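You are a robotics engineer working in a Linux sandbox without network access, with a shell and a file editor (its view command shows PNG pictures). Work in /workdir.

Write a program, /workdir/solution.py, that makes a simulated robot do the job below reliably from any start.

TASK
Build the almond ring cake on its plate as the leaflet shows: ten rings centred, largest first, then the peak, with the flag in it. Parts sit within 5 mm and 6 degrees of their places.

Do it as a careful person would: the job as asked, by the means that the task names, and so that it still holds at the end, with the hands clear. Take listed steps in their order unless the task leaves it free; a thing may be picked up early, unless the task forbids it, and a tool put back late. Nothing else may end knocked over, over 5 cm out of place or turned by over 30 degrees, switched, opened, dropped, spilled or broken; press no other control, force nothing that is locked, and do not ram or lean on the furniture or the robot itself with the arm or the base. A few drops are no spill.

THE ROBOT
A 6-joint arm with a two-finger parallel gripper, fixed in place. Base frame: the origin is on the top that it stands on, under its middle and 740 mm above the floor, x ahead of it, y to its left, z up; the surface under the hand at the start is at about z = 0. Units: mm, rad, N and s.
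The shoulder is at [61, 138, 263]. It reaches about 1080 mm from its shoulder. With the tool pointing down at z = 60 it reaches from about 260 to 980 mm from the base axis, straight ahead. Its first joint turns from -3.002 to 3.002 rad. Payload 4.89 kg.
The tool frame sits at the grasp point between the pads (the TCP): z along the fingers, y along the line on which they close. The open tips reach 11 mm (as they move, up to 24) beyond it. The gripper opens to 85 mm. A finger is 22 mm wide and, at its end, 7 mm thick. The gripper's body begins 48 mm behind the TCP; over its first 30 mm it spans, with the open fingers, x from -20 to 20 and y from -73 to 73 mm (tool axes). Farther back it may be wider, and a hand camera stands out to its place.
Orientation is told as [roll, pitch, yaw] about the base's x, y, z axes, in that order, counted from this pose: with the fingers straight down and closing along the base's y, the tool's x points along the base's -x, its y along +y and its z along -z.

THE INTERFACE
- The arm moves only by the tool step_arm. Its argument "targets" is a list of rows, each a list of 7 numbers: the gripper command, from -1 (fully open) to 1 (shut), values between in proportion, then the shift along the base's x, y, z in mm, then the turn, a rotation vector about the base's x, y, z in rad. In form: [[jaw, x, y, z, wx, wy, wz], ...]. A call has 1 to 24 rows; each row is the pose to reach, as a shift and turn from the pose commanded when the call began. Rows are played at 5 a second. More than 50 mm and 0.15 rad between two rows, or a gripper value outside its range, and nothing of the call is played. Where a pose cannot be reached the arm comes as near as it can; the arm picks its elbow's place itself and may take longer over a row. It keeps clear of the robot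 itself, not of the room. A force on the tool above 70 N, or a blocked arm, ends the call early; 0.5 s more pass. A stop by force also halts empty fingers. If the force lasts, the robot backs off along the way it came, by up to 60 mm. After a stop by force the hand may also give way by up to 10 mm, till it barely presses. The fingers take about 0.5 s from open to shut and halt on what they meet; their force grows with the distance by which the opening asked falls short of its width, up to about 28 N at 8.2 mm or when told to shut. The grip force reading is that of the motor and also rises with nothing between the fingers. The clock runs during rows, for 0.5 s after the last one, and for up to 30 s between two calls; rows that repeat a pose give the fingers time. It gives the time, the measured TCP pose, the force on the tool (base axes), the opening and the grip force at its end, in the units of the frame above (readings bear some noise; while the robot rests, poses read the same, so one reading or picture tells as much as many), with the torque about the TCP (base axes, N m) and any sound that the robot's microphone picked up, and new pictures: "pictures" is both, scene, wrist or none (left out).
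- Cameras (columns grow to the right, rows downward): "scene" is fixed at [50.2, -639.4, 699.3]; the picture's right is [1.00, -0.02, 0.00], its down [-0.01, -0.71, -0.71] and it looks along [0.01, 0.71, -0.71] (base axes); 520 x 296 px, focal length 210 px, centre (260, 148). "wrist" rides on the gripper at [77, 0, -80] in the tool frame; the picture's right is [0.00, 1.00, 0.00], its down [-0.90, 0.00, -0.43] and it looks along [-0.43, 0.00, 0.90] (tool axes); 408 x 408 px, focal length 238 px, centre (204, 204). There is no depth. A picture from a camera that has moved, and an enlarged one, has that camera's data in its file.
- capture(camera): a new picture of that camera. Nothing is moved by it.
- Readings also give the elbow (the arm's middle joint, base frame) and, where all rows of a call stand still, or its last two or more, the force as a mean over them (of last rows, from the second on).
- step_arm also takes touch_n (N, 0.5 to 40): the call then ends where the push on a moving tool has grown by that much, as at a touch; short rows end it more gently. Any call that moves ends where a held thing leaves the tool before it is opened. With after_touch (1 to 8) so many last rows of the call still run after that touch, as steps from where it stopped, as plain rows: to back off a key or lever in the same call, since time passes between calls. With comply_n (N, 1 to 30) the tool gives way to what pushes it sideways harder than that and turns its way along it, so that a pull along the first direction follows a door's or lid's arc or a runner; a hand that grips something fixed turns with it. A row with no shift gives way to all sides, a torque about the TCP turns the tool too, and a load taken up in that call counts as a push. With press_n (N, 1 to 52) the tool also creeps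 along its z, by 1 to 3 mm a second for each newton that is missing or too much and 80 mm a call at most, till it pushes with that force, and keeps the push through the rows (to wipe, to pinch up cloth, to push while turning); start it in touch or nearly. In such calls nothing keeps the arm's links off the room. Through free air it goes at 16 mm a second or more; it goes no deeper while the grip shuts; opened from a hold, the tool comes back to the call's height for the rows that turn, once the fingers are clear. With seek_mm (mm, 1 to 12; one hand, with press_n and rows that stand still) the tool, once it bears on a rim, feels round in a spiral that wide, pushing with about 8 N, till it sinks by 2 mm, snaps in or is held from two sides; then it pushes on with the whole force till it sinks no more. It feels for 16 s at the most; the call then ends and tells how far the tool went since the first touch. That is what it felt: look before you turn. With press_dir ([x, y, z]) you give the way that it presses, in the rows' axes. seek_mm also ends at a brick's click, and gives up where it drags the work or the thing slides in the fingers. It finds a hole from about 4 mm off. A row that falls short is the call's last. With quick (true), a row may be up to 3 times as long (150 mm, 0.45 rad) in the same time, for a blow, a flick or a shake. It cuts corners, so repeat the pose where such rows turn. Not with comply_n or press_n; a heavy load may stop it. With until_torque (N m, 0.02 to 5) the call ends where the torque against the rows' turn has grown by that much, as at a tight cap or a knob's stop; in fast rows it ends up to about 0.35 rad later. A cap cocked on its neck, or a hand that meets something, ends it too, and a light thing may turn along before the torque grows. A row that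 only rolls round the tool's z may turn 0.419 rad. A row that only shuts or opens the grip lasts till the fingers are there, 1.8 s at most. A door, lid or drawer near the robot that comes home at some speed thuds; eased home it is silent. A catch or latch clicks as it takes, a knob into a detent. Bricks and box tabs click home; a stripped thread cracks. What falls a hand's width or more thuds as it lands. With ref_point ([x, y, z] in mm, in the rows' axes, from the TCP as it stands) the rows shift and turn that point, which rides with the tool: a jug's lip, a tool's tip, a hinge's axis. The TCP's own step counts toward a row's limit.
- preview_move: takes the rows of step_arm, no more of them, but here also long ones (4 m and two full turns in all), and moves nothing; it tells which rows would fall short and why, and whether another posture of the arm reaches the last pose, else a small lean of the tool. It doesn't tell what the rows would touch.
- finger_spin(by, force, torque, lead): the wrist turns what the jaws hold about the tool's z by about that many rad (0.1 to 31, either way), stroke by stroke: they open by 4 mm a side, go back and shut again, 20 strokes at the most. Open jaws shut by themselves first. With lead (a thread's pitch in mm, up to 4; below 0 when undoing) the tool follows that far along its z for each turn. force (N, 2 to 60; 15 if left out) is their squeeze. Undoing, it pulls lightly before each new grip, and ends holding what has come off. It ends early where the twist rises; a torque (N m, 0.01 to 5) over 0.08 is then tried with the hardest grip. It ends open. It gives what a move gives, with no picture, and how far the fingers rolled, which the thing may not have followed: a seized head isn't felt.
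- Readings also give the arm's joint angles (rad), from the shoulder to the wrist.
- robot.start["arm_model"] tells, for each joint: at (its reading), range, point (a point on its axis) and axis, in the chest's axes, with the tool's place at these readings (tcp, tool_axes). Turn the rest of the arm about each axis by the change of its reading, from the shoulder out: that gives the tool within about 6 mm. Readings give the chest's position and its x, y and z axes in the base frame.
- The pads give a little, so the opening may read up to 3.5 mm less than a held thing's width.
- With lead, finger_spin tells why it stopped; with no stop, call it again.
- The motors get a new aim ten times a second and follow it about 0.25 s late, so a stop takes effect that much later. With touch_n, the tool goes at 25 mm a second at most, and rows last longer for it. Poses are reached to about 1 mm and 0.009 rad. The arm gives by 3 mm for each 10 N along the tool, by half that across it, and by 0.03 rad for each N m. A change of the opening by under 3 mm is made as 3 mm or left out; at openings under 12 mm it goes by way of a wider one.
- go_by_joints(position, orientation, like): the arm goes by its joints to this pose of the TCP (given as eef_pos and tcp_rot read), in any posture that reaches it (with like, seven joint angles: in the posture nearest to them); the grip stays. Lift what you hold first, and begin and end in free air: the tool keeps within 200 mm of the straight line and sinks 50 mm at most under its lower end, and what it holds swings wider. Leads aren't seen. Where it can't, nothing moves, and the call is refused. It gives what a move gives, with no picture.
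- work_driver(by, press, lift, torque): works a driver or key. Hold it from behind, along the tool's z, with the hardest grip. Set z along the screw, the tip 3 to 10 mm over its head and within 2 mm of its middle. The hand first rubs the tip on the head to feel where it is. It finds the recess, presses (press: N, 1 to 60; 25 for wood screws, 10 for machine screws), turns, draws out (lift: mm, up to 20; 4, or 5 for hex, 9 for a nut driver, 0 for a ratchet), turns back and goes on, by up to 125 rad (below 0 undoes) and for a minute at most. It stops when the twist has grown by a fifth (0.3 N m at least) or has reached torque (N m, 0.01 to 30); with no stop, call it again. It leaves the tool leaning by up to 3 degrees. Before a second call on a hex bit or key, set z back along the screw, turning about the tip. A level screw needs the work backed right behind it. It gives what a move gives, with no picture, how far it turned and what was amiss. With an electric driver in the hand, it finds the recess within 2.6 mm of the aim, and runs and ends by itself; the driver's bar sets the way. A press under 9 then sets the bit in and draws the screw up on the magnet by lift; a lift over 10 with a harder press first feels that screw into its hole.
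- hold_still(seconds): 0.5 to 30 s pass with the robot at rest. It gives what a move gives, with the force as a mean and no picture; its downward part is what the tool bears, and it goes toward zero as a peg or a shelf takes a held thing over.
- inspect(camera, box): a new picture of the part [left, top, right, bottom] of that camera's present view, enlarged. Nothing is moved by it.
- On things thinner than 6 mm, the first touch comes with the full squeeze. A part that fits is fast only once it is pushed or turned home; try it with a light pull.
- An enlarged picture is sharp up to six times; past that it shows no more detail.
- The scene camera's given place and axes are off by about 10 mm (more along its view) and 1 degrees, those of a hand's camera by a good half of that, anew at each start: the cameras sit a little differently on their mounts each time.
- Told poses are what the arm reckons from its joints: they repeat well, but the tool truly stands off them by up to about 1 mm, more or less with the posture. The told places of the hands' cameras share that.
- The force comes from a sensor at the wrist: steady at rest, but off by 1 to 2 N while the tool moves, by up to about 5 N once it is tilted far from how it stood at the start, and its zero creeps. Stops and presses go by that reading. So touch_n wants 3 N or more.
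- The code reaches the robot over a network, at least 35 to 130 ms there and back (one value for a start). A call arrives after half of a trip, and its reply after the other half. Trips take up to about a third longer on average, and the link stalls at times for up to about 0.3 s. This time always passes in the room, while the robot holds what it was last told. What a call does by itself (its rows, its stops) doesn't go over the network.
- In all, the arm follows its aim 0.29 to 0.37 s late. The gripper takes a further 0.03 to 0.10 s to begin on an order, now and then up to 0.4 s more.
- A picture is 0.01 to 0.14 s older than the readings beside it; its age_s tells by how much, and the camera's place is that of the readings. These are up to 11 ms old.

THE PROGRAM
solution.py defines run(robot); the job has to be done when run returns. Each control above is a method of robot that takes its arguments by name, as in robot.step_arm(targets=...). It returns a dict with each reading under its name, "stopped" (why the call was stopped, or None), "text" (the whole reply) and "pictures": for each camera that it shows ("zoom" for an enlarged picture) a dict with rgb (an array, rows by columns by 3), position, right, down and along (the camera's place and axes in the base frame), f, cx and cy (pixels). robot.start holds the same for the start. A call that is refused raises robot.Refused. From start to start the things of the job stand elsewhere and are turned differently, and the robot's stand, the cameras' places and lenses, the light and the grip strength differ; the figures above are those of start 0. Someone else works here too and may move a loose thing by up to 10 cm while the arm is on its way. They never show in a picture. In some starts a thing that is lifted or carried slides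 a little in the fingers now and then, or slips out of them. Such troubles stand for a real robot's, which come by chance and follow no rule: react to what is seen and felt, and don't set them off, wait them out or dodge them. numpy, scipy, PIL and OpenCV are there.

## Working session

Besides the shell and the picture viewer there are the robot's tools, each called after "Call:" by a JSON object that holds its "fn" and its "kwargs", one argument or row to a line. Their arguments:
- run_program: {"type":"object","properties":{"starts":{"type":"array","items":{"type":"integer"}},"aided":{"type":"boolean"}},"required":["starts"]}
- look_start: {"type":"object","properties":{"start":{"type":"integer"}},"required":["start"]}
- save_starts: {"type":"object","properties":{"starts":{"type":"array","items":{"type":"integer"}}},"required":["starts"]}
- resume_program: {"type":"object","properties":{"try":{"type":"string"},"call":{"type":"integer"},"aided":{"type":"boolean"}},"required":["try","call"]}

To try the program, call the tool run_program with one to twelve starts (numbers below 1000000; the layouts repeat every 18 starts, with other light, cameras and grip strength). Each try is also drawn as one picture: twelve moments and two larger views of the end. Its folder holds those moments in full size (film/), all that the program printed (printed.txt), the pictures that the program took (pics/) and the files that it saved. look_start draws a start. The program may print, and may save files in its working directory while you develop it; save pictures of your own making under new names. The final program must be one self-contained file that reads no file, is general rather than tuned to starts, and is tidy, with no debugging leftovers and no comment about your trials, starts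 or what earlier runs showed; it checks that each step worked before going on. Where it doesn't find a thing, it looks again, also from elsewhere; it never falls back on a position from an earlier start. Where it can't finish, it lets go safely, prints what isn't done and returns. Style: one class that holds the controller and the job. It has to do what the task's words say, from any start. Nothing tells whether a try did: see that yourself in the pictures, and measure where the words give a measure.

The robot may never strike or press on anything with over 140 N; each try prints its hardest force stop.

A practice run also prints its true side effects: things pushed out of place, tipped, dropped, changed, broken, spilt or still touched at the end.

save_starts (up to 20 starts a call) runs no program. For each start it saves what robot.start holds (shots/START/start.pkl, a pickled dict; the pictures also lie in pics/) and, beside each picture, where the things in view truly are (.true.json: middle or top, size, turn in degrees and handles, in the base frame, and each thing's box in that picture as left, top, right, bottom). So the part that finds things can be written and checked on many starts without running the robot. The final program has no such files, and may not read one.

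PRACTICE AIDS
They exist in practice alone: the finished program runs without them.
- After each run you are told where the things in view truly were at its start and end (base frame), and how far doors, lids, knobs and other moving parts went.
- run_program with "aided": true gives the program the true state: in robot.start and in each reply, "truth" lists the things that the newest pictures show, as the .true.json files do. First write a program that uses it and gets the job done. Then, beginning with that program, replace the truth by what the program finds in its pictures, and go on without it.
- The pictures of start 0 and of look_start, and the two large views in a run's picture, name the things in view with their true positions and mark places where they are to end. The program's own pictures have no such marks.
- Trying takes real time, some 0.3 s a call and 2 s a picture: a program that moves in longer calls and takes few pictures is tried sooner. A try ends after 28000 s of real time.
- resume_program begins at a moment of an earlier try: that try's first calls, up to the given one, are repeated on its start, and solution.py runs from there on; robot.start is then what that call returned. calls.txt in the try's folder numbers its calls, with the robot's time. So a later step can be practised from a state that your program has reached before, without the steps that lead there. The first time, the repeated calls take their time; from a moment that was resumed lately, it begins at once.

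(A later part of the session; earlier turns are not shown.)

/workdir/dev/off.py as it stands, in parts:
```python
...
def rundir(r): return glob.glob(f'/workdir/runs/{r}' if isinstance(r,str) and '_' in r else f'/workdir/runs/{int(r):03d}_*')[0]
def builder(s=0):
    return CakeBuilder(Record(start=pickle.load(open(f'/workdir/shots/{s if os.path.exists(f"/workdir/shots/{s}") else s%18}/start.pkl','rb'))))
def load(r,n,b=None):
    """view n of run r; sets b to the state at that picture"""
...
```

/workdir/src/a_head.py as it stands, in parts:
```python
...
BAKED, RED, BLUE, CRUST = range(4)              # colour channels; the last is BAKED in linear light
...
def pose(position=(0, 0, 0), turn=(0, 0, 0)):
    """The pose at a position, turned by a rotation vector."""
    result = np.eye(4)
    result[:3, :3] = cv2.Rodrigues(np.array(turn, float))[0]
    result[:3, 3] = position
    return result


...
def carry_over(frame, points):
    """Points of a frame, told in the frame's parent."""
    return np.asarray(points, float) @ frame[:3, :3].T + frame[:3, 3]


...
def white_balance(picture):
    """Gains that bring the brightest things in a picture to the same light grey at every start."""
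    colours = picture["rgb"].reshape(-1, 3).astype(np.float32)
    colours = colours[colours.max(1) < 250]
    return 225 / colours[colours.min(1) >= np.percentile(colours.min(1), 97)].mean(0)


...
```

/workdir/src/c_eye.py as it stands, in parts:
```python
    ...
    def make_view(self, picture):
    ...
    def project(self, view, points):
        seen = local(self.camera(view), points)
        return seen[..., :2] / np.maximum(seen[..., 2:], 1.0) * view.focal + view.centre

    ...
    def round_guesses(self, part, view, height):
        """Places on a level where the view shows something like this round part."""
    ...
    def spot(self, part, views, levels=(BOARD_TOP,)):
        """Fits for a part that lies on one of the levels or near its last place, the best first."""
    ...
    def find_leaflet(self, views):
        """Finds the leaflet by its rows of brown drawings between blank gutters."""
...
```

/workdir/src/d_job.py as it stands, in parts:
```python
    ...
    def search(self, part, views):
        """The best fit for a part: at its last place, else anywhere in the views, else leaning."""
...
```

View /workdir/dev/m.png

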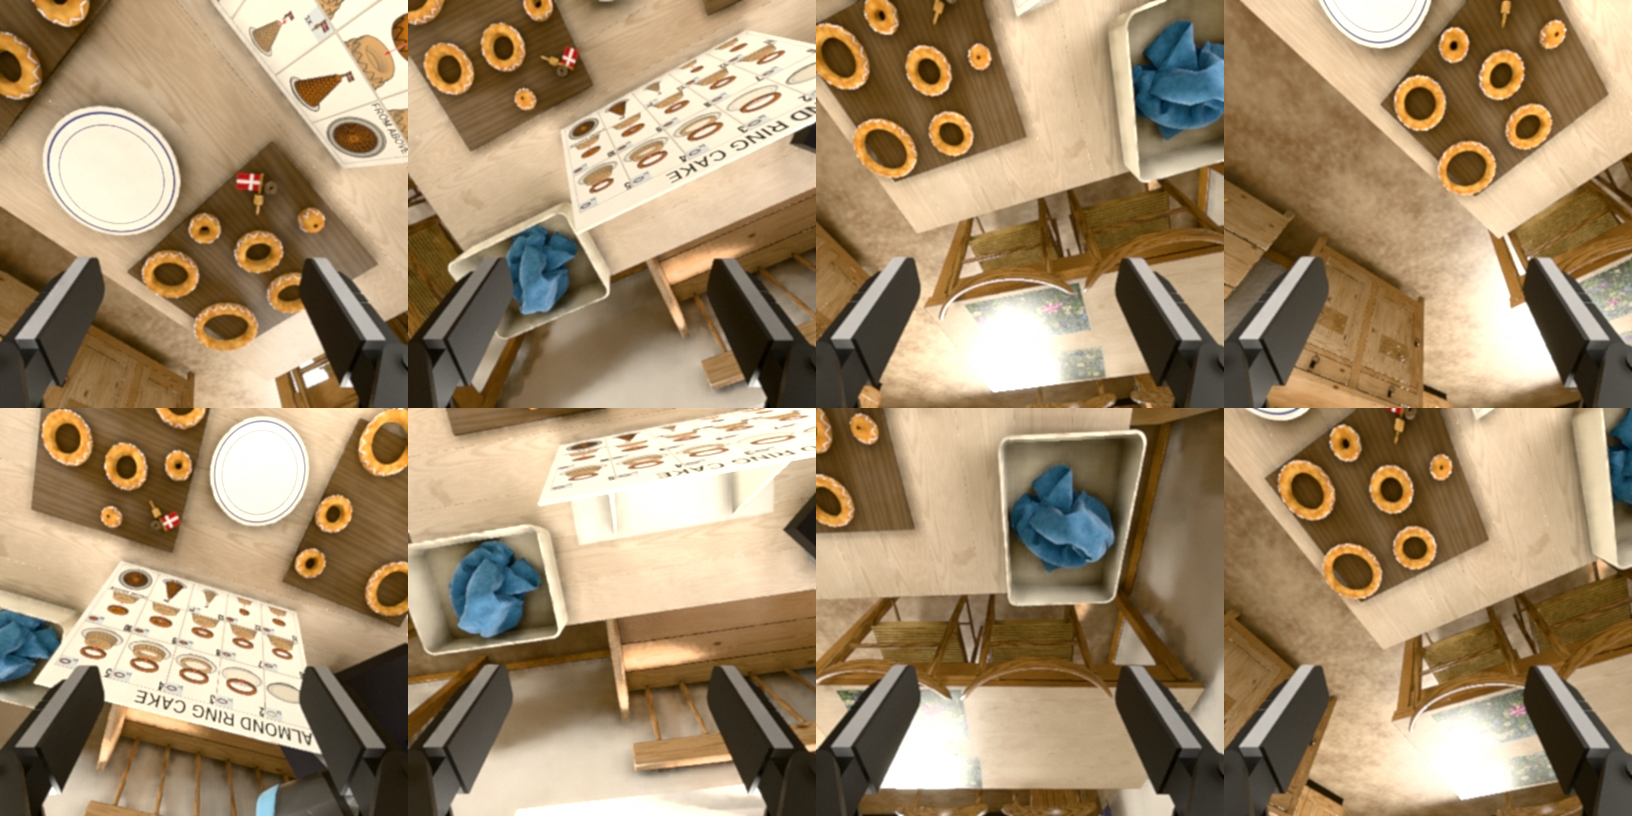

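```bash
cd /workdir; cat >> dev/off.py <<'E'

def pic(f):
    from PIL import Image
    d=json.load(open(f.replace('.png','.json'))); d['rgb']=np.array(Image.open(f).convert('RGB')); return d
def frompics(r,s=0):
    fs=sorted(glob.glob(f'{rundir(r)}/pics/*_wrist.png'))
    b=builder(s); b.gains=white_balance(pic(fs[0])); vs=[]
    for n,f in enumerate(fs):
        v=b.make_view(pic(f)); v.rgb=pic(f)['rgb']; v.n=n; vs.append(v)
    return b,vs
E
cat > /tmp/a.py <<'E'
exec(open('/workdir/dev/off.py').read())
b,vs=frompics('052_start294')
print(b.gains*100)
L=b.find_leaflet(vs[1:5]); print(L if L is None else carry_over(L,[0,96.5,133]))
for v in (vs[0],vs[4],vs[3]):
    print([g[:3,3] for g in b.round_guesses(b.plate,v,30)], [(f.pose[:3,3],round(f.share,2),f.seen) for f in b.spot(b.plate,[v],[30])])
print([(f.pose[:3,3],round(f.share,2),f.seen) for f in b.spot(b.plate,vs[1:5],[30])])
v=vs[4]
c=b.project(v,np.array([601,-85,30.])); print(c)
r=int(c[1]); 
print(v.rgb[r,205:235].T); print(v.colours[r,205:235,BLUE].round())
print(v.rgb[8:24,int(c[0])].T)
print(v.rgb[r,295:315].T)
v=vs[0]; print(v.rgb[170,38:66].T);print(v.rgb[170,160:186].T)
E
python3 /tmp/a.py
```

```text
[ 94.4 100.2 110.9]
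[384.8 166.2 133. ]
[array([595.9, -91. ,  30. ])] [(array([595.2, -88. ,  36.6]), np.float64(0.84), np.int64(180))]
[] []
[] []
[]
[256.9  70.4]
[[158 153 147 142 163 221 255 255 244 197 218 255 255 255 255 255 251 244 255 255 255 255 254 254 253 254 255 254 254 255]
 [131 127 122 119 143 207 255 254 235 187 211 255 254 254 254 254 246 238 254 255 254 255 254 254 254 255 254 255 255 255]
 [ 96  92  89  87 113 180 232 235 223 181 205 248 244 245 245 242 234 226 244 248 248 250 249 250 249 251 251 250 250 251]]
[-88. -86. -82. -78. -75. -72. -56. -53. -52. -41. -40. -38. -43. -41. -41. -45. -49. -49. -43. -38. -38. -36. -36. -35. -35. -34. -35. -35. -35. -35.]
[[232 255 255 255 234 181 214 255 255 255 255 255 255 255 249 255]
 [212 253 255 255 228 176 210 255 255 255 255 255 255 255 244 250]
 [177 226 238 246 226 181 214 255 253 254 255 255 254 252 238 245]]
[[255 246 255 255 255 254 255 255 206 208 255 255 255 222 205 206 208 208 211 214]
 [255 241 254 254 255 254 254 254 199 201 254 255 241 200 178 178 179 181 183 185]
 [240 226 241 245 248 247 245 246 193 193 238 231 214 169 145 143 144 145 147 148]]
[[214 211 207 207 211 227 253 255 252 211 153 176 242 255 254 254 255 255 255 255 246 225 250 255 255 255 255 255]
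 [185 183 179 180 185 206 235 246 240 202 146 170 236 255 254 254 255 255 255 254 236 214 241 255 255 255 255 255]
 [151 149 145 146 152 174 206 221 223 196 150 172 226 236 229 229 230 229 231 232 217 196 221 231 230 229 229 229]]
[[255 240 217 237 255 255 254 254 254 255 255 231 168 150 208 250 255 247 204 144 109 107 111 116 119 124]
 [246 227 204 224 245 247 245 245 245 248 247 220 159 142 197 236 243 231 188 128  91  89  92  95  97 101]
 [223 208 187 206 222 221 218 217 218 222 227 211 161 145 190 217 218 204 162 101  64  61  63  66  68  71]]
```

Call:
{"fn": "run_program", "kwargs": {
  "starts": [332,218],
  "aided": true
}}

```text
start 332: the program ran to its end; ended at 721 s after 356 calls; force stops 0; side effects: none; picture: runs/053_start332/film.png
truly, at the start (base frame, mm): footed cake plate middle [566.0, 14.0, 15.0], turned 45.0 degrees; almond ring middle [392.0, -420.0, 16.0], turned 156.0 degrees; almond ring middle [924.0, 151.0, 16.0], turned 50.0 degrees; almond ring middle [205.0, -274.0, 14.0], turned 145.0 degrees; almond ring middle [577.0, -275.0, 16.0], turned -165.0 degrees; almond ring middle [853.0, 7.0, 16.0], turned 152.0 degrees; almond ring middle [805.0, 314.0, 16.0], turned 50.0 degrees; almond ring middle [783.0, 168.0, 16.0], turned 50.0 degrees; almond ring middle [446.0, -176.0, 16.0], turned 158.0 degrees; almond ring middle [419.0, -47.0, 16.0], turned -54.0 degrees; almond ring middle [708.0, 122.0, 16.0], turned 154.0 degrees; almond peak middle [713.0, 241.0, 21.0], turned 50.0 degrees; cake flag middle [888.0, 275.0, 12.0], turned -138.0 degrees; ring cake leaflet middle [421.0, 236.0, 133.0], turned 44.0 degrees
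truly, at the end (base frame, mm): footed cake plate middle [566.0, 14.0, 15.0], turned 45.0 degrees; almond ring middle [566.0, 15.0, 38.0], turned -175.0 degrees; almond ring middle [565.0, 15.0, 54.0], turned -10.0 degrees; almond ring middle [566.0, 13.0, 70.0], turned 175.0 degrees; almond ring middle [565.0, 15.0, 86.0], turned -146.0 degrees; almond ring middle [565.0, 16.0, 102.0], turned 142.0 degrees; almond ring middle [566.0, 14.0, 118.0], turned 30.0 degrees; almond ring middle [566.0, 15.0, 134.0], turned 39.0 degrees; almond ring middle [566.0, 14.0, 150.0], turned -169.0 degrees; almond ring middle [566.0, 15.0, 166.0], turned -35.0 degrees; almond ring middle [567.0, 15.0, 182.0], turned 143.0 degrees; almond peak middle [566.0, 14.0, 203.0], turned 30.0 degrees; cake flag middle [555.0, 5.0, 229.0], turned -142.0 degrees; ring cake leaflet middle [431.0, 245.0, 133.0], turned 45.0 degrees

start 218: the program ran to its end; ended at 869 s after 427 calls; force stops 0; side effects: none; picture: runs/053_start218/film.png
truly, at the start (base frame, mm): footed cake plate middle [600.0, 50.0, 15.0], turned 126.0 degrees; almond ring middle [403.0, -399.0, 14.0], turned 118.0 degrees; almond ring middle [972.0, 195.0, 16.0], turned 44.0 degrees; almond ring middle [322.0, -194.0, 16.0], turned 45.0 degrees; almond ring middle [583.0, -209.0, 16.0], turned 45.0 degrees; almond ring middle [883.0, 76.0, 16.0], turned -141.0 degrees; almond ring middle [872.0, 333.0, 16.0], turned -125.0 degrees; almond ring middle [816.0, 174.0, 16.0], turned -134.0 degrees; almond ring middle [467.0, -148.0, 16.0], turned 45.0 degrees; almond ring middle [424.0, -65.0, 16.0], turned 30.0 degrees; almond ring middle [754.0, 125.0, 16.0], turned 44.0 degrees; almond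 peak middle [781.0, 271.0, 21.0], turned -39.0 degrees; cake flag middle [1002.0, 302.0, 7.0], turned 107.0 degrees; ring cake leaflet middle [410.0, 208.0, 133.0], turned 42.0 degrees; right cooling board middle [846.0, 208.0, 14.0], turned 44.0 degrees
truly, at the end (base frame, mm): footed cake plate middle [600.0, 50.0, 15.0], turned 126.0 degrees; almond ring middle [600.0, 49.0, 38.0], turned 148.0 degrees; almond ring middle [600.0, 50.0, 54.0], turned 44.0 degrees; almond ring middle [600.0, 50.0, 70.0], turned 66.0 degrees; almond ring middle [601.0, 49.0, 86.0], turned 66.0 degrees; almond ring middle [600.0, 49.0, 102.0], turned -171.0 degrees; almond ring middle [601.0, 49.0, 118.0], turned -155.0 degrees; almond ring middle [600.0, 49.0, 134.0], turned -143.0 degrees; almond ring middle [600.0, 49.0, 150.0], turned 65.0 degrees; almond ring middle [600.0, 48.0, 166.0], turned 50.0 degrees; almond ring middle [600.0, 49.0, 182.0], turned 45.0 degrees; almond peak middle [601.0, 50.0, 203.0], turned -58.0 degrees; cake flag middle [589.0, 42.0, 229.0], turned -147.0 degrees; ring cake leaflet middle [410.0, 207.0, 133.0], turned 42.0 degrees
```

```bash
cd /workdir; cat > solution.py <<'E'
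def run(robot):
    s = robot.start
    print(s["text"][:700])
    for t in robot.capture(camera="wrist").get("truth") or []:
        if t["name"] == "almond ring" and t["size"][0] > 132:
            print(t)
E
```

```text
(no output)
```

Call:
{"fn": "resume_program", "kwargs": {
  "try": "052_start218",
  "call": 58,
  "aided": true
}}

```text
start 218: the program ran to its end; ended at 131 s after 1 calls; force stops 0; side effects: tower ring0 is still touched; picture: runs/054_start218/film.png
truly, at the start (base frame, mm): footed cake plate middle [600.0, 50.0, 15.0], turned 126.0 degrees; almond ring middle [403.0, -399.0, 14.0], turned 118.0 degrees; almond ring middle [972.0, 195.0, 16.0], turned 44.0 degrees; almond ring middle [322.0, -194.0, 16.0], turned 45.0 degrees; almond ring middle [583.0, -209.0, 16.0], turned 45.0 degrees; almond ring middle [883.0, 76.0, 16.0], turned -141.0 degrees; almond ring middle [872.0, 333.0, 16.0], turned -125.0 degrees; almond ring middle [816.0, 174.0, 16.0], turned -134.0 degrees; almond ring middle [467.0, -148.0, 16.0], turned 45.0 degrees; almond ring middle [424.0, -65.0, 16.0], turned 30.0 degrees; almond ring middle [754.0, 125.0, 16.0], turned 44.0 degrees; almond peak middle [781.0, 271.0, 21.0], turned -39.0 degrees; cake flag middle [1002.0, 302.0, 7.0], turned 107.0 degrees; ring cake leaflet middle [410.0, 208.0, 133.0], turned 42.0 degrees; right cooling board middle [846.0, 208.0, 14.0], turned 44.0 degrees
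truly, at the end (base frame, mm): almond ring middle [403.0, -399.0, 15.0], turned 118.0 degrees; almond ring middle [972.0, 195.0, 16.0], turned 44.0 degrees; almond ring middle [322.0, -194.0, 16.0], turned 45.0 degrees; almond ring middle [883.0, 76.0, 16.0], turned -141.0 degrees; almond ring middle [872.0, 333.0, 16.0], turned -125.0 degrees; almond ring middle [816.0, 174.0, 16.0], turned -134.0 degrees; almond ring middle [467.0, -148.0, 16.0], turned 45.0 degrees; almond ring middle [754.0, 125.0, 16.0], turned 44.0 degrees; almond peak middle [781.0, 271.0, 21.0], turned -39.0 degrees; left cooling board middle [449.0, -202.0, 4.0], turned 45.0 degrees
clock: 131.3
eef_pos: [343.5, -414.8, 31.2]
tcp_rot: [0.04, 0.019, -1.307]
contact_force: [-0.2, 0.5, 0.1]
mean force: [-0.36, 0.43, 0.34]
moment: [-0.04, -0.03, 0.02]
opening: 18.4
gripper_force: 12.5
joint angles: [-1.262, 0.536, 0.0, 2.161, 2.679, 1.531, 0.045]
elbow: [132.9, -203.8, 629.0]
joints allow a turn about the tool's z of: [2.967, -2.967]
chest position: [-0.0, 0.0, 262.9]
chest axes: [[1.0, 0.0, 0.0], [0.0, 1.0, 0.0], [0.0, 0.0, 1.0]]
{'name': 'almond ring', 'centre': [403.0, -399.0, 15.0], 'size': [139.0, 139.0, 16.0], 'yaw': 118.0, 'tilt': 5, 'foot_top_z': [-1.0, 31.0]}
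```

Call:
{"fn": "resume_program", "kwargs": {
  "try": "052_start218",
  "call": 79,
  "aided": true
}}

```text
start 218: the program ran to its end; ended at 169 s after 1 calls; force stops 0; side effects: tower ring0 is still touched; picture: runs/055_start218/film.png
truly, at the start (base frame, mm): footed cake plate middle [600.0, 50.0, 15.0], turned 126.0 degrees; almond ring middle [403.0, -399.0, 14.0], turned 118.0 degrees; almond ring middle [972.0, 195.0, 16.0], turned 44.0 degrees; almond ring middle [322.0, -194.0, 16.0], turned 45.0 degrees; almond ring middle [583.0, -209.0, 16.0], turned 45.0 degrees; almond ring middle [883.0, 76.0, 16.0], turned -141.0 degrees; almond ring middle [872.0, 333.0, 16.0], turned -125.0 degrees; almond ring middle [816.0, 174.0, 16.0], turned -134.0 degrees; almond ring middle [467.0, -148.0, 16.0], turned 45.0 degrees; almond ring middle [424.0, -65.0, 16.0], turned 30.0 degrees; almond ring middle [754.0, 125.0, 16.0], turned 44.0 degrees; almond peak middle [781.0, 271.0, 21.0], turned -39.0 degrees; cake flag middle [1002.0, 302.0, 7.0], turned 107.0 degrees; ring cake leaflet middle [410.0, 208.0, 133.0], turned 42.0 degrees; right cooling board middle [846.0, 208.0, 14.0], turned 44.0 degrees
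truly, at the end (base frame, mm): footed cake plate middle [600.0, 50.0, 15.0], turned 126.0 degrees; almond ring middle [367.0, -456.0, 8.0], turned 117.0 degrees; almond ring middle [972.0, 195.0, 16.0], turned 44.0 degrees; almond ring middle [883.0, 76.0, 16.0], turned -141.0 degrees; almond ring middle [872.0, 333.0, 16.0], turned -125.0 degrees; almond ring middle [816.0, 174.0, 16.0], turned -134.0 degrees; almond ring middle [754.0, 125.0, 16.0], turned 44.0 degrees; almond peak middle [781.0, 271.0, 21.0], turned -39.0 degrees; left cooling board middle [449.0, -202.0, 4.0], turned 45.0 degrees
clock: 169.4
eef_pos: [308.0, -470.4, 26.1]
tcp_rot: [0.005, 0.005, -1.318]
contact_force: [-0.5, 0.5, 0.2]
mean force: [-0.11, 0.39, 0.34]
moment: [-0.07, 0.01, -0.01]
opening: 18.4
gripper_force: 11.7
joint angles: [-1.344, 0.586, 0.0, 2.077, 2.658, 1.566, -0.024]
elbow: [119.9, -227.8, 617.0]
joints allow a turn about the tool's z of: [2.967, -2.967]
chest position: [-0.0, 0.0, 262.9]
chest axes: [[1.0, 0.0, 0.0], [0.0, 1.0, 0.0], [0.0, 0.0, 1.0]]
{'name': 'almond ring', 'centre': [367.0, -456.0, 8.0], 'size': [139.0, 139.0, 16.0], 'yaw': 117.0, 'tilt': 0, 'foot_top_z': [0.0, 16.0]}
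```

```bash
cd /workdir; cat > solution.py <<'E'
def run(robot):
    s = robot.start
    print({k: s[k] for k in ("clock", "eef_pos", "tcp_rot", "contact_force", "opening", "gripper_force")})
    for t in robot.capture(camera="wrist").get("truth") or []:
        if t["name"] == "almond ring" and 115 < min(t["size"][:2]) < 133 and t["centre"][0] > 900:
            print(t)
E
```

```text
(no output)
```

Call:
{"fn": "resume_program", "kwargs": {
  "try": "052_start218",
  "call": 100,
  "aided": true
}}

```text
start 218: the program ran to its end; ended at 215 s after 1 calls; force stops 0; side effects: tower ring1 is still touched; picture: runs/056_start218/film.png
truly, at the start (base frame, mm): footed cake plate middle [600.0, 50.0, 15.0], turned 126.0 degrees; almond ring middle [403.0, -399.0, 14.0], turned 118.0 degrees; almond ring middle [972.0, 195.0, 16.0], turned 44.0 degrees; almond ring middle [322.0, -194.0, 16.0], turned 45.0 degrees; almond ring middle [583.0, -209.0, 16.0], turned 45.0 degrees; almond ring middle [883.0, 76.0, 16.0], turned -141.0 degrees; almond ring middle [872.0, 333.0, 16.0], turned -125.0 degrees; almond ring middle [816.0, 174.0, 16.0], turned -134.0 degrees; almond ring middle [467.0, -148.0, 16.0], turned 45.0 degrees; almond ring middle [424.0, -65.0, 16.0], turned 30.0 degrees; almond ring middle [754.0, 125.0, 16.0], turned 44.0 degrees; almond peak middle [781.0, 271.0, 21.0], turned -39.0 degrees; cake flag middle [1002.0, 302.0, 7.0], turned 107.0 degrees; ring cake leaflet middle [410.0, 208.0, 133.0], turned 42.0 degrees; right cooling board middle [846.0, 208.0, 14.0], turned 44.0 degrees
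truly, at the end (base frame, mm): footed cake plate middle [600.0, 50.0, 15.0], turned 126.0 degrees; almond ring middle [600.0, 48.0, 38.0], turned 168.0 degrees; almond ring middle [972.0, 195.0, 16.0], turned 43.0 degrees; almond ring middle [322.0, -194.0, 16.0], turned 45.0 degrees; almond ring middle [583.0, -209.0, 16.0], turned 45.0 degrees; almond ring middle [883.0, 76.0, 16.0], turned -141.0 degrees; almond ring middle [872.0, 333.0, 16.0], turned -125.0 degrees; almond ring middle [816.0, 174.0, 16.0], turned -134.0 degrees; almond ring middle [467.0, -148.0, 16.0], turned 45.0 degrees; almond ring middle [424.0, -65.0, 16.0], turned 30.0 degrees; almond ring middle [754.0, 125.0, 16.0], turned 44.0 degrees; almond peak middle [781.0, 271.0, 21.0], turned -39.0 degrees; right cooling board middle [846.0, 208.0, 14.0], turned 44.0 degrees
{'clock': 214.5, 'eef_pos': [915.4, 195.8, 34.8], 'tcp_rot': [0.002, -0.002, 1.571], 'contact_force': [0.1, 1.1, 0.2], 'opening': 16.7, 'gripper_force': 0.0}
{'name': 'almond ring', 'centre': [972.0, 195.0, 16.0], 'size': [129.0, 129.0, 16.0], 'yaw': 43.0, 'tilt': 0, 'foot_top_z': [8.0, 24.0]}
```

Call:
{"fn": "resume_program", "kwargs": {
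  "try": "052_start218",
  "call": 102,
  "aided": true
}}

```text
start 218: the program ran to its end; ended at 217 s after 1 calls; force stops 0; side effects: tower ring1 is still touched; picture: runs/057_start218/film.png
truly, at the start (base frame, mm): footed cake plate middle [600.0, 50.0, 15.0], turned 126.0 degrees; almond ring middle [403.0, -399.0, 14.0], turned 118.0 degrees; almond ring middle [972.0, 195.0, 16.0], turned 44.0 degrees; almond ring middle [322.0, -194.0, 16.0], turned 45.0 degrees; almond ring middle [583.0, -209.0, 16.0], turned 45.0 degrees; almond ring middle [883.0, 76.0, 16.0], turned -141.0 degrees; almond ring middle [872.0, 333.0, 16.0], turned -125.0 degrees; almond ring middle [816.0, 174.0, 16.0], turned -134.0 degrees; almond ring middle [467.0, -148.0, 16.0], turned 45.0 degrees; almond ring middle [424.0, -65.0, 16.0], turned 30.0 degrees; almond ring middle [754.0, 125.0, 16.0], turned 44.0 degrees; almond peak middle [781.0, 271.0, 21.0], turned -39.0 degrees; cake flag middle [1002.0, 302.0, 7.0], turned 107.0 degrees; ring cake leaflet middle [410.0, 208.0, 133.0], turned 42.0 degrees; right cooling board middle [846.0, 208.0, 14.0], turned 44.0 degrees
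truly, at the end (base frame, mm): footed cake plate middle [600.0, 50.0, 15.0], turned 126.0 degrees; almond ring middle [600.0, 48.0, 38.0], turned 168.0 degrees; almond ring middle [972.0, 195.0, 16.0], turned 43.0 degrees; almond ring middle [322.0, -194.0, 16.0], turned 45.0 degrees; almond ring middle [583.0, -209.0, 16.0], turned 45.0 degrees; almond ring middle [883.0, 76.0, 16.0], turned -141.0 degrees; almond ring middle [872.0, 333.0, 16.0], turned -125.0 degrees; almond ring middle [816.0, 174.0, 16.0], turned -134.0 degrees; almond ring middle [467.0, -148.0, 16.0], turned 45.0 degrees; almond ring middle [424.0, -65.0, 16.0], turned 30.0 degrees; almond ring middle [754.0, 125.0, 16.0], turned 44.0 degrees; almond peak middle [781.0, 271.0, 21.0], turned -39.0 degrees; right cooling board middle [846.0, 208.0, 14.0], turned 44.0 degrees
{'clock': 216.9, 'eef_pos': [915.4, 195.8, 34.8], 'tcp_rot': [0.002, -0.002, 1.571], 'contact_force': [0.4, 0.8, 0.4], 'opening': 16.7, 'gripper_force': 2.4}
{'name': 'almond ring', 'centre': [972.0, 195.0, 16.0], 'size': [129.0, 129.0, 16.0], 'yaw': 43.0, 'tilt': 0, 'foot_top_z': [8.0, 24.0]}
```

Call:
{"fn": "resume_program", "kwargs": {
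  "try": "052_start218",
  "call": 104,
  "aided": true
}}

```text
start 218: the program ran to its end; ended at 220 s after 1 calls; force stops 0; side effects: tower ring1 broken; tower ring1 is still touched; picture: runs/058_start218/film.png
truly, at the start (base frame, mm): footed cake plate middle [600.0, 50.0, 15.0], turned 126.0 degrees; almond ring middle [403.0, -399.0, 14.0], turned 118.0 degrees; almond ring middle [972.0, 195.0, 16.0], turned 44.0 degrees; almond ring middle [322.0, -194.0, 16.0], turned 45.0 degrees; almond ring middle [583.0, -209.0, 16.0], turned 45.0 degrees; almond ring middle [883.0, 76.0, 16.0], turned -141.0 degrees; almond ring middle [872.0, 333.0, 16.0], turned -125.0 degrees; almond ring middle [816.0, 174.0, 16.0], turned -134.0 degrees; almond ring middle [467.0, -148.0, 16.0], turned 45.0 degrees; almond ring middle [424.0, -65.0, 16.0], turned 30.0 degrees; almond ring middle [754.0, 125.0, 16.0], turned 44.0 degrees; almond peak middle [781.0, 271.0, 21.0], turned -39.0 degrees; cake flag middle [1002.0, 302.0, 7.0], turned 107.0 degrees; ring cake leaflet middle [410.0, 208.0, 133.0], turned 42.0 degrees; right cooling board middle [846.0, 208.0, 14.0], turned 44.0 degrees
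truly, at the end (base frame, mm): footed cake plate middle [600.0, 50.0, 15.0], turned 126.0 degrees; almond ring middle [600.0, 48.0, 38.0], turned 168.0 degrees; almond ring middle [972.0, 195.0, 16.0], turned 43.0 degrees; almond ring middle [322.0, -194.0, 16.0], turned 45.0 degrees; almond ring middle [583.0, -209.0, 16.0], turned 45.0 degrees; almond ring middle [883.0, 76.0, 16.0], turned -141.0 degrees; almond ring middle [872.0, 333.0, 16.0], turned -125.0 degrees; almond ring middle [816.0, 174.0, 16.0], turned -134.0 degrees; almond ring middle [467.0, -148.0, 16.0], turned 45.0 degrees; almond ring middle [424.0, -65.0, 16.0], turned 30.0 degrees; almond ring middle [754.0, 125.0, 16.0], turned 44.0 degrees; almond peak middle [781.0, 271.0, 21.0], turned -39.0 degrees; right cooling board middle [846.0, 208.0, 14.0], turned 44.0 degrees
{'clock': 219.9, 'eef_pos': [915.4, 195.8, 34.8], 'tcp_rot': [0.002, -0.002, 1.571], 'contact_force': [0.5, 1.3, 0.1], 'opening': 25.2, 'gripper_force': 0.0}
{'name': 'almond ring', 'centre': [972.0, 195.0, 16.0], 'size': [129.0, 129.0, 16.0], 'yaw': 43.0, 'tilt': 0, 'foot_top_z': [8.0, 24.0]}
```

```bash
cd /workdir; cat > /tmp/s.py <<'E'
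import re,glob,collections,numpy as np
rows=[]
for d in sorted(glob.glob('/workdir/runs/048_*')+glob.glob('/workdir/runs/051_*')+glob.glob('/workdir/runs/053_*')):
    T={int(l.split()[0]):float(l.split()[1]) for l in open(d+'/calls.txt') if l.split() and l.split()[0].isdigit()}
    for l in open(d+'/log.txt'):
        m=re.search(r'c(\d+)\]   squeeze w([\d.]+) asked ([\d.]+) ([\d.]+) \[(.*)\]',l)
        if m:
            f=[float(x) for x in m[5].split(',')]
            rows.append((d.split('start')[1],float(m[2]),float(m[3]),float(m[4]),f))
by=collections.defaultdict(list)
for r in rows:
    if 14<r[1]<30: by[r[1]].append(r)
for w,rs in sorted(by.items()):
    print(w,'reading-w:',' '.join(f'{r[3]-w:.1f}' for r in sorted(rs,key=lambda r:r[3])))
st=collections.defaultdict(list)
for r in rows:
    if 14<r[1]<30: st[r[0]].append(r)
for s,rs in st.items():
    print(s,' '.join(f'{r[1]-r[2]:.1f}/{r[3]-r[1]:+.1f}/{r[4][-1]:.0f}'+'*'*(len(r[4])-1) for r in rs),' k=%.1f'%np.median([r[4][-1]/(r[3]-r[2]) for r in rs]))
E
python3 /tmp/s.py
```

```text
18.2 reading-w: -1.5 -1.1 -1.1 -0.9 -0.6 -0.6 -0.5 -0.5 -0.3 -0.2 -0.2 -0.2 -0.1 0.0 0.1 0.1 0.1 0.2 0.3 0.5 0.6 0.7 0.7
18.3 reading-w: -1.6 -1.5 -1.2 -1.1 -0.6 -0.4 -0.4 -0.3 -0.3 -0.3 -0.3 -0.1 -0.1 0.0 0.1 0.1 0.1 0.1 0.1 0.2 0.2 0.2 0.6
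18.4 reading-w: -1.2 -1.1 -1.1 -0.7 -0.4 -0.4 -0.4 -0.4 -0.3 -0.2 -0.2 -0.2 -0.1 -0.1 -0.1 -0.1 0.0 0.0 0.0 0.1 0.1 0.1 0.1
18.6 reading-w: -1.1 -0.7 -0.7 -0.7 -0.6 -0.6 -0.6 -0.5 -0.4 -0.3 -0.3 -0.3 -0.2 -0.2 -0.2 -0.2 -0.2 -0.2 -0.1 -0.1 -0.1 0.3
18.9 reading-w: -0.9 -0.9 -0.7 -0.6 -0.6 -0.5 -0.5 -0.5 -0.5 -0.5 -0.5 -0.4 -0.4 -0.4 -0.4 -0.2 -0.1 -0.1 -0.1 0.0 0.0 0.0 0.0
19.3 reading-w: -1.0 -0.9 -0.9 -0.7 -0.6 -0.6 -0.6 -0.6 -0.6 -0.5 -0.5 -0.5 -0.5 -0.5 -0.5 -0.5 -0.4 -0.4 -0.4 -0.4 -0.4 -0.4
19.8 reading-w: -0.7 -0.7 -0.7 -0.6 -0.6 -0.6 -0.6 -0.5 -0.5 -0.3 -0.3 -0.3 -0.3 -0.3 -0.3 -0.3 -0.2 -0.2 -0.2 -0.2 -0.2 -0.1 0.0
36 2.4/-0.5/11 2.2/-0.3/10 2.0/-0.1/11 1.8/-0.3/7 2.0/-0.6/5 2.3/-0.5/10 2.1/-0.7/9  k=5.6
37 2.4/-0.2/14 2.0/+0.2/10 1.8/+0.1/9 1.8/-0.6/9 1.8/-0.9/5 2.2/-0.6/8 2.2/-0.7/8  k=5.3
38 2.4/+0.7/7 2.5/-0.4/5 2.9/+0.1/6 4.3/-1.2/6* 3.6/-0.2/7 3.7/-0.5/7 3.9/-0.4/7 4.0/-0.2/8  k=2.2
53 2.4/+0.0/13 2.0/-0.1/13 1.6/-0.2/6 1.8/-0.4/6 2.1/-0.4/11 2.0/-0.5/6 2.1/-0.7/10  k=5.3
56 2.4/+0.5/8 3.4/-1.1/6* 2.8/-0.7/6 3.1/-0.1/7 3.3/-0.4/8 3.4/-0.6/7 3.5/-0.6/8  k=2.6
57 2.4/+0.1/9 2.4/+0.0/8 2.3/-0.1/6 2.6/-0.3/8 2.6/+0.0/6 2.9/-1.0/7 3.0/-0.3/9  k=3.5
60 2.4/-0.6/10 2.2/+0.1/10 2.0/-0.4/7 2.1/-0.2/8 2.2/-0.5/9 2.3/-0.5/6 2.4/-0.6/7  k=4.4
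63 3.3/-0.9/6* 2.8/+0.6/9 2.7/-0.2/6 3.0/-0.7/6 3.3/+0.0/6 3.5/-0.4/7 3.6/-0.3/9  k=2.6
66 3.3/-0.6/6* 2.8/+0.1/7 2.9/-0.4/6 3.1/-0.2/8 3.2/-0.1/8 3.3/-0.5/6 3.5/-0.2/8 3.6/-0.6/9  k=2.5
7 2.4/+0.7/8 3.4/-1.2/6* 2.8/-0.4/6 3.1/+0.3/7 3.2/+0.0/8 3.3/-0.4/6 3.5/-0.3/8  k=2.5
76 2.4/-0.2/12 2.0/-0.3/8 2.0/-0.4/7 2.2/-0.2/9 2.1/-0.5/9 2.1/-0.4/6 2.3/-0.2/7  k=4.7
77 2.4/+0.2/12 2.1/+0.1/8 2.1/+0.0/9 2.1/-0.2/8 2.1/-0.1/5 2.5/-0.9/8 2.5/-0.6/9  k=4.3
80 2.4/+0.3/9 2.4/+0.2/8 2.4/+0.1/8 2.4/-0.1/7 2.6/-0.4/5 3.0/-0.4/7 3.0/-0.3/9  k=3.2
81 3.3/-1.1/5* 2.8/-0.1/9 2.7/-0.2/8 2.8/-1.1/5 3.1/-0.7/8 3.2/-0.7/7 3.3/+0.0/9  k=3.2
82 2.4/+0.1/6 2.7/+0.1/9 3.5/-1.5/7* 2.9/-0.1/7 3.1/-0.7/7 3.3/-0.6/9 3.3/-0.6/9 3.2/-0.3/7  k=3.0
83 2.4/-0.2/14 3.4/-1.6/7** 2.4/-1.1/6 2.6/-0.6/10 2.5/-0.5/9 2.5/-0.9/8 2.6/-0.6/8 2.6/-0.1/9  k=4.7
85 2.4/-0.5/8 2.5/-0.3/8 2.5/-0.1/10 2.3/-0.3/9 2.3/+0.0/9 2.3/-0.4/6 2.5/-0.3/7  k=3.8
86 2.4/-0.3/11 2.1/+0.2/11 1.8/+0.1/6 2.1/-0.1/7 2.2/-0.2/8 2.3/-0.6/8 2.3/-0.3/8  k=4.0
87 3.3/-1.1/8* 2.8/-0.4/11 2.5/+0.1/11 2.3/-0.7/7 2.5/-0.4/8 2.6/-0.5/9 2.5/-0.5/8  k=4.1
88 2.4/-0.1/5 2.8/-0.6/6 3.0/+0.0/7 3.1/-0.3/8 3.2/-0.5/9 3.2/-0.1/8 3.3/-0.5/8 3.3/-0.2/8  k=2.6
218 3.3/-1.5/9* 2.8/-0.3/13 3.2/-1.1/9* 2.8/-0.6/13 2.4/-0.5/9 2.4/-0.9/9 2.3/-0.5/10  k=5.0
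332 2.4/+0.6/6 2.7/+0.1/6 2.9/+0.0/7 3.0/-0.2/8 3.2/-0.5/6 3.4/-0.5/6 3.7/-0.2/8  k=2.2
```

```bash
cd /workdir; cat >> /tmp/s.py <<'E'
print()
for s,rs in st.items():
    k=np.median([r[4][-1]/(r[3]-r[2]) for r in rs])
    print(s,'k %.1f'%k,'flag',[ '%.1f'%(r[4][-1]/(r[3]-r[2])) for r in rows if r[0]==s and r[1]==13 and len(r[4])==1][:2],'across',' '.join('%.0f:%.1f/%.0f'%(r[1],r[1]-r[3],r[4][-1])+'*'*(len(r[4])-1) for r in rows if r[0]==s and r[1]>30 and r[1]!=66.5))
E
python3 /tmp/s.py | tail -22 | sort -k3,3n; cat > solution.py <<'E'
def run(robot):
    out = []
    for o in (0, 0, 20, 0):
        r = robot.step_arm(targets=[[1 - 2 * o / 85, 0, 0, 0, 0, 0, 0]] * 2)
        out.append((r["opening"], r["gripper_force"]))
    print(out)
E
```

```text
332 k 2.2 flag ['3.4', '3.3'] across 70:2.4/6 60:2.4/7 50:2.8/6 38:2.0/8
38 k 2.2 flag ['3.4', '3.5'] across 70:2.8/5 60:2.7/6 50:3.3/6 38:3.3/6
66 k 2.5 flag ['3.6', '3.7'] across 70:2.4/6 60:2.8/7 50:3.2/5 38:2.0/8
7 k 2.5 flag ['3.3', '3.3'] across 70:3.1/5 60:2.1/8 50:3.2/7 38:2.0/10
56 k 2.6 flag ['3.1', '2.9'] across 70:3.2/6 70:2.9/6 70:2.9/6 60:3.3/6 50:3.2/6 38:3.2/5
63 k 2.6 flag [] across 70:1.5/9 60:1.8/9 50:2.0/9 38:2.2/8
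88 k 2.6 flag ['3.1', '3.1'] across 70:2.7/6 60:2.4/9 50:2.9/7 38:2.9/8
82 k 3.0 flag ['3.4', '3.6'] across 70:1.8/9 60:1.9/8 50:3.2/6 38:2.1/9
80 k 3.2 flag ['3.5', '3.6'] across 70:2.8/9 60:2.9/8 50:3.2/7 38:2.1/11
81 k 3.2 flag ['3.8', '3.8'] across 70:3.5/5 60:1.9/8 50:2.9/8 38:2.3/8
57 k 3.5 flag ['3.7', '3.3'] across 70:4.9/9* 60:2.0/9 50:2.9/9 38:3.3/6
85 k 3.8 flag ['4.0', '3.2'] across 70:2.7/8 60:2.3/11 50:2.9/10 38:2.4/10
86 k 4.0 flag ['3.6'] across 70:3.7/9 60:2.8/11 50:2.4/12 38:3.2/9
87 k 4.1 flag ['3.9', '3.8'] across 70:2.5/11 60:2.0/11 50:3.2/9 38:2.4/13
77 k 4.3 flag ['3.7', '3.8'] across 70:3.6/7 60:2.4/12 50:4.0/7 38:2.0/12
60 k 4.4 flag ['4.7', '5.1'] across 70:2.8/11 60:3.2/9 50:2.8/13 38:2.4/13
76 k 4.7 flag ['3.8', '4.0'] across 70:3.2/8 60:2.4/12 50:3.6/6 38:3.7/10
83 k 4.7 flag ['4.9', '4.9'] across 70:2.7/11 60:2.5/12 50:2.7/11 38:2.3/13
218 k 5.0 flag ['4.5', '4.4'] across 70:5.9/6* 70:7.5/7** 60:4.0/9 50:3.6/6 38:3.6/10
37 k 5.3 flag ['4.9', '4.8'] across 70:3.1/7 60:2.8/12 50:3.6/7 38:2.4/14
53 k 5.3 flag ['5.9', '4.7'] across 70:3.7/7 60:3.2/12 50:3.1/15 38:2.7/14
36 k 5.6 flag ['5.0', '5.0'] across 70:3.6/8 60:2.9/11 50:3.6/7 38:2.3/16
```

Call:
{"fn": "run_program", "kwargs": {
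  "starts": [36,38,57,218],
  "aided": true
}}

```text
start 36: the program ran to its end; ended at 5 s after 4 calls; force stops 0; side effects: none; picture: runs/059_start36/film.png
truly, at the start (base frame, mm): footed cake plate middle [650.0, -73.0, 15.0], turned 145.0 degrees; almond ring middle [408.0, -377.0, 16.0], turned -41.0 degrees; almond ring middle [942.0, 152.0, 16.0], turned 44.0 degrees; almond ring middle [240.0, -252.0, 16.0], turned 47.0 degrees; almond ring middle [555.0, -284.0, 16.0], turned -117.0 degrees; almond ring middle [822.0, 17.0, 16.0], turned 44.0 degrees; almond ring middle [811.0, 315.0, 16.0], turned 44.0 degrees; almond ring middle [774.0, 172.0, 16.0], turned 44.0 degrees; almond ring middle [398.0, -192.0, 16.0], turned -77.0 degrees; almond ring middle [329.0, -86.0, 16.0], turned -51.0 degrees; almond ring middle [725.0, 81.0, 16.0], turned 44.0 degrees; almond peak middle [841.0, 221.0, 21.0], turned -151.0 degrees; cake flag middle [677.0, 128.0, 12.0], turned -127.0 degrees; ring cake leaflet middle [414.0, 235.0, 133.0], turned 37.0 degrees; blue t-shirt middle [588.0, 622.0, 37.0], its own corners (two of the hem, then the upper outer ends) [[630.0, 643.0, 5.0], [595.0, 601.0, 5.0], [532.0, 539.0, 5.0], [584.0, 691.0, 5.0]], the middle of its top edge [566.0, 602.0, 61.0], 19% lying open; washing basin middle [590.0, 612.0, 43.0], turned 45.0 degrees
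truly, at the end (base frame, mm): footed cake plate middle [650.0, -73.0, 15.0], turned 145.0 degrees; almond ring middle [408.0, -377.0, 16.0], turned -41.0 degrees; almond ring middle [942.0, 152.0, 16.0], turned 44.0 degrees; almond ring middle [240.0, -252.0, 16.0], turned 47.0 degrees; almond ring middle [555.0, -284.0, 16.0], turned -117.0 degrees; almond ring middle [822.0, 17.0, 16.0], turned 44.0 degrees; almond ring middle [811.0, 315.0, 16.0], turned 44.0 degrees; almond ring middle [774.0, 172.0, 16.0], turned 44.0 degrees; almond ring middle [398.0, -192.0, 16.0], turned -77.0 degrees; almond ring middle [329.0, -86.0, 16.0], turned -51.0 degrees; almond ring middle [725.0, 81.0, 16.0], turned 44.0 degrees; cake flag middle [677.0, 128.0, 12.0], turned -127.0 degrees; ring cake leaflet middle [414.0, 235.0, 133.0], turned 37.0 degrees; blue t-shirt middle [588.0, 622.0, 37.0], its own corners (two of the hem, then the upper outer ends) [[630.0, 643.0, 5.0], [595.0, 601.0, 5.0], [532.0, 539.0, 5.0], [584.0, 691.0, 5.0]], the middle of its top edge [566.0, 602.0, 61.0], 19% lying open; washing basin middle [590.0, 612.0, 43.0], turned 45.0 degrees
[(0.0, 35.3), (0.0, 35.3), (20.0, 0.1), (0.0, 35.3)]

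start 38: the program ran to its end; ended at 6 s after 4 calls; force stops 0; side effects: none; picture: runs/059_start38/film.png
truly, at the start (base frame, mm): footed cake plate middle [600.0, 50.0, 15.0], turned 126.0 degrees; almond ring middle [403.0, -399.0, 14.0], turned 118.0 degrees; almond ring middle [972.0, 196.0, 16.0], turned 44.0 degrees; almond ring middle [322.0, -194.0, 16.0], turned 45.0 degrees; almond ring middle [583.0, -208.0, 16.0], turned 45.0 degrees; almond ring middle [883.0, 77.0, 16.0], turned -141.0 degrees; almond ring middle [872.0, 333.0, 16.0], turned -125.0 degrees; almond ring middle [816.0, 175.0, 16.0], turned -134.0 degrees; almond ring middle [467.0, -148.0, 16.0], turned 45.0 degrees; almond ring middle [424.0, -65.0, 16.0], turned 30.0 degrees; almond ring middle [754.0, 125.0, 16.0], turned 44.0 degrees; almond peak middle [780.0, 272.0, 21.0], turned -39.0 degrees; cake flag middle [1002.0, 303.0, 7.0], turned 107.0 degrees; ring cake leaflet middle [410.0, 208.0, 133.0], turned 42.0 degrees; left cooling board middle [449.0, -201.0, 4.0], turned 45.0 degrees
truly, at the end (base frame, mm): footed cake plate middle [600.0, 50.0, 15.0], turned 126.0 degrees; almond ring middle [403.0, -399.0, 14.0], turned 118.0 degrees; almond ring middle [972.0, 196.0, 16.0], turned 44.0 degrees; almond ring middle [322.0, -194.0, 16.0], turned 45.0 degrees; almond ring middle [583.0, -208.0, 16.0], turned 45.0 degrees; almond ring middle [883.0, 77.0, 16.0], turned -141.0 degrees; almond ring middle [872.0, 333.0, 16.0], turned -125.0 degrees; almond ring middle [816.0, 175.0, 16.0], turned -134.0 degrees; almond ring middle [467.0, -148.0, 16.0], turned 45.0 degrees; almond ring middle [424.0, -65.0, 16.0], turned 30.0 degrees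; almond ring middle [754.0, 125.0, 16.0], turned 44.0 degrees; almond peak middle [780.0, 272.0, 21.0], turned -39.0 degrees; ring cake leaflet middle [410.0, 208.0, 133.0], turned 42.0 degrees; left cooling board middle [449.0, -201.0, 4.0], turned 45.0 degrees
[(0.0, 19.4), (0.0, 19.3), (20.0, 0.0), (0.0, 19.3)]

start 57: the program ran to its end; ended at 5 s after 4 calls; force stops 0; side effects: none; picture: runs/059_start57/film.png
truly, at the start (base frame, mm): footed cake plate middle [557.0, 7.0, 15.0], turned 39.0 degrees; almond ring middle [368.0, -384.0, 16.0], turned 92.0 degrees; almond ring middle [935.0, 194.0, 16.0], turned -161.0 degrees; almond ring middle [185.0, -277.0, 14.0], turned -61.0 degrees; almond ring middle [541.0, -278.0, 16.0], turned -80.0 degrees; almond ring middle [834.0, 33.0, 16.0], turned -107.0 degrees; almond ring middle [827.0, 307.0, 16.0], turned 40.0 degrees; almond ring middle [780.0, 168.0, 16.0], turned 40.0 degrees; almond ring middle [408.0, -188.0, 16.0], turned 45.0 degrees; almond ring middle [362.0, -70.0, 16.0], turned 59.0 degrees; almond ring middle [720.0, 102.0, 16.0], turned 50.0 degrees; almond peak middle [696.0, 202.0, 21.0], turned -54.0 degrees; cake flag middle [699.0, 121.0, 22.0], turned -14.0 degrees; ring cake leaflet middle [385.0, 199.0, 133.0], turned 50.0 degrees
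truly, at the end (base frame, mm): footed cake plate middle [557.0, 7.0, 15.0], turned 39.0 degrees; almond ring middle [368.0, -384.0, 16.0], turned 92.0 degrees; almond ring middle [935.0, 194.0, 16.0], turned -161.0 degrees; almond ring middle [185.0, -277.0, 14.0], turned -61.0 degrees; almond ring middle [541.0, -278.0, 16.0], turned -80.0 degrees; almond ring middle [834.0, 33.0, 16.0], turned -107.0 degrees; almond ring middle [827.0, 307.0, 16.0], turned 40.0 degrees; almond ring middle [780.0, 168.0, 16.0], turned 40.0 degrees; almond ring middle [408.0, -188.0, 16.0], turned 45.0 degrees; almond ring middle [362.0, -70.0, 16.0], turned 59.0 degrees; almond ring middle [720.0, 102.0, 16.0], turned 50.0 degrees; almond peak middle [696.0, 202.0, 21.0], turned -54.0 degrees; cake flag middle [699.0, 121.0, 22.0], turned -14.0 degrees; ring cake leaflet middle [385.0, 199.0, 133.0], turned 50.0 degrees
[(0.0, 27.6), (0.0, 27.9), (20.1, 0.1), (0.0, 27.2)]

start 218: the program ran to its end; ended at 5 s after 4 calls; force stops 0; side effects: none; picture: runs/059_start218/film.png
truly, at the start (base frame, mm): footed cake plate middle [600.0, 50.0, 15.0], turned 126.0 degrees; almond ring middle [403.0, -399.0, 14.0], turned 118.0 degrees; almond ring middle [972.0, 195.0, 16.0], turned 44.0 degrees; almond ring middle [322.0, -194.0, 16.0], turned 45.0 degrees; almond ring middle [583.0, -209.0, 16.0], turned 45.0 degrees; almond ring middle [883.0, 76.0, 16.0], turned -141.0 degrees; almond ring middle [872.0, 333.0, 16.0], turned -125.0 degrees; almond ring middle [816.0, 174.0, 16.0], turned -134.0 degrees; almond ring middle [467.0, -148.0, 16.0], turned 45.0 degrees; almond ring middle [424.0, -65.0, 16.0], turned 30.0 degrees; almond ring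 middle [754.0, 125.0, 16.0], turned 44.0 degrees; almond peak middle [781.0, 271.0, 21.0], turned -39.0 degrees; cake flag middle [1002.0, 302.0, 7.0], turned 107.0 degrees; ring cake leaflet middle [410.0, 208.0, 133.0], turned 42.0 degrees; right cooling board middle [846.0, 208.0, 14.0], turned 44.0 degrees
truly, at the end (base frame, mm): footed cake plate middle [600.0, 50.0, 15.0], turned 126.0 degrees; almond ring middle [403.0, -399.0, 14.0], turned 118.0 degrees; almond ring middle [972.0, 195.0, 16.0], turned 44.0 degrees; almond ring middle [322.0, -194.0, 16.0], turned 45.0 degrees; almond ring middle [583.0, -209.0, 16.0], turned 45.0 degrees; almond ring middle [883.0, 76.0, 16.0], turned -141.0 degrees; almond ring middle [872.0, 333.0, 16.0], turned -125.0 degrees; almond ring middle [816.0, 174.0, 16.0], turned -134.0 degrees; almond ring middle [467.0, -148.0, 16.0], turned 45.0 degrees; almond ring middle [424.0, -65.0, 16.0], turned 30.0 degrees; almond ring middle [754.0, 125.0, 16.0], turned 44.0 degrees; almond peak middle [781.0, 271.0, 21.0], turned -39.0 degrees; cake flag middle [1002.0, 302.0, 7.0], turned 107.0 degrees; ring cake leaflet middle [410.0, 208.0, 133.0], turned 42.0 degrees; right cooling board middle [846.0, 208.0, 14.0], turned 44.0 degrees
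[(0.0, 31.5), (0.0, 31.6), (20.0, 0.0), (0.0, 31.8)]
```

```bash
cd /workdir; cat > solution.py <<'E'
def run(robot):
    def go(o):
        return robot.step_arm(targets=[[1 - 2 * o / 85, 0, 0, 0, 0, 0, 0]] * 2)
    for force in (15, 13, 11, 9.5, 8, 7, 6, 5, 4, 3):
        out = []
        for rep in range(6):
            t = go(32 if rep % 2 == 0 else 21)["clock"]
            r = go(16.7 - force / 5)
            out.append(f"{r['opening']}/{r['gripper_force']:.0f}@{r['clock'] - t:.1f}")
        go(32)
        size = [(t["size"][:2], t["centre"]) for t in robot.capture(camera="wrist").get("truth") or []
                if t["name"] == "almond ring" and max(t["size"][:2]) > 120 and t["centre"][0] > 900]
        print(force, *out, size)
E
```

```text
(no output)
```

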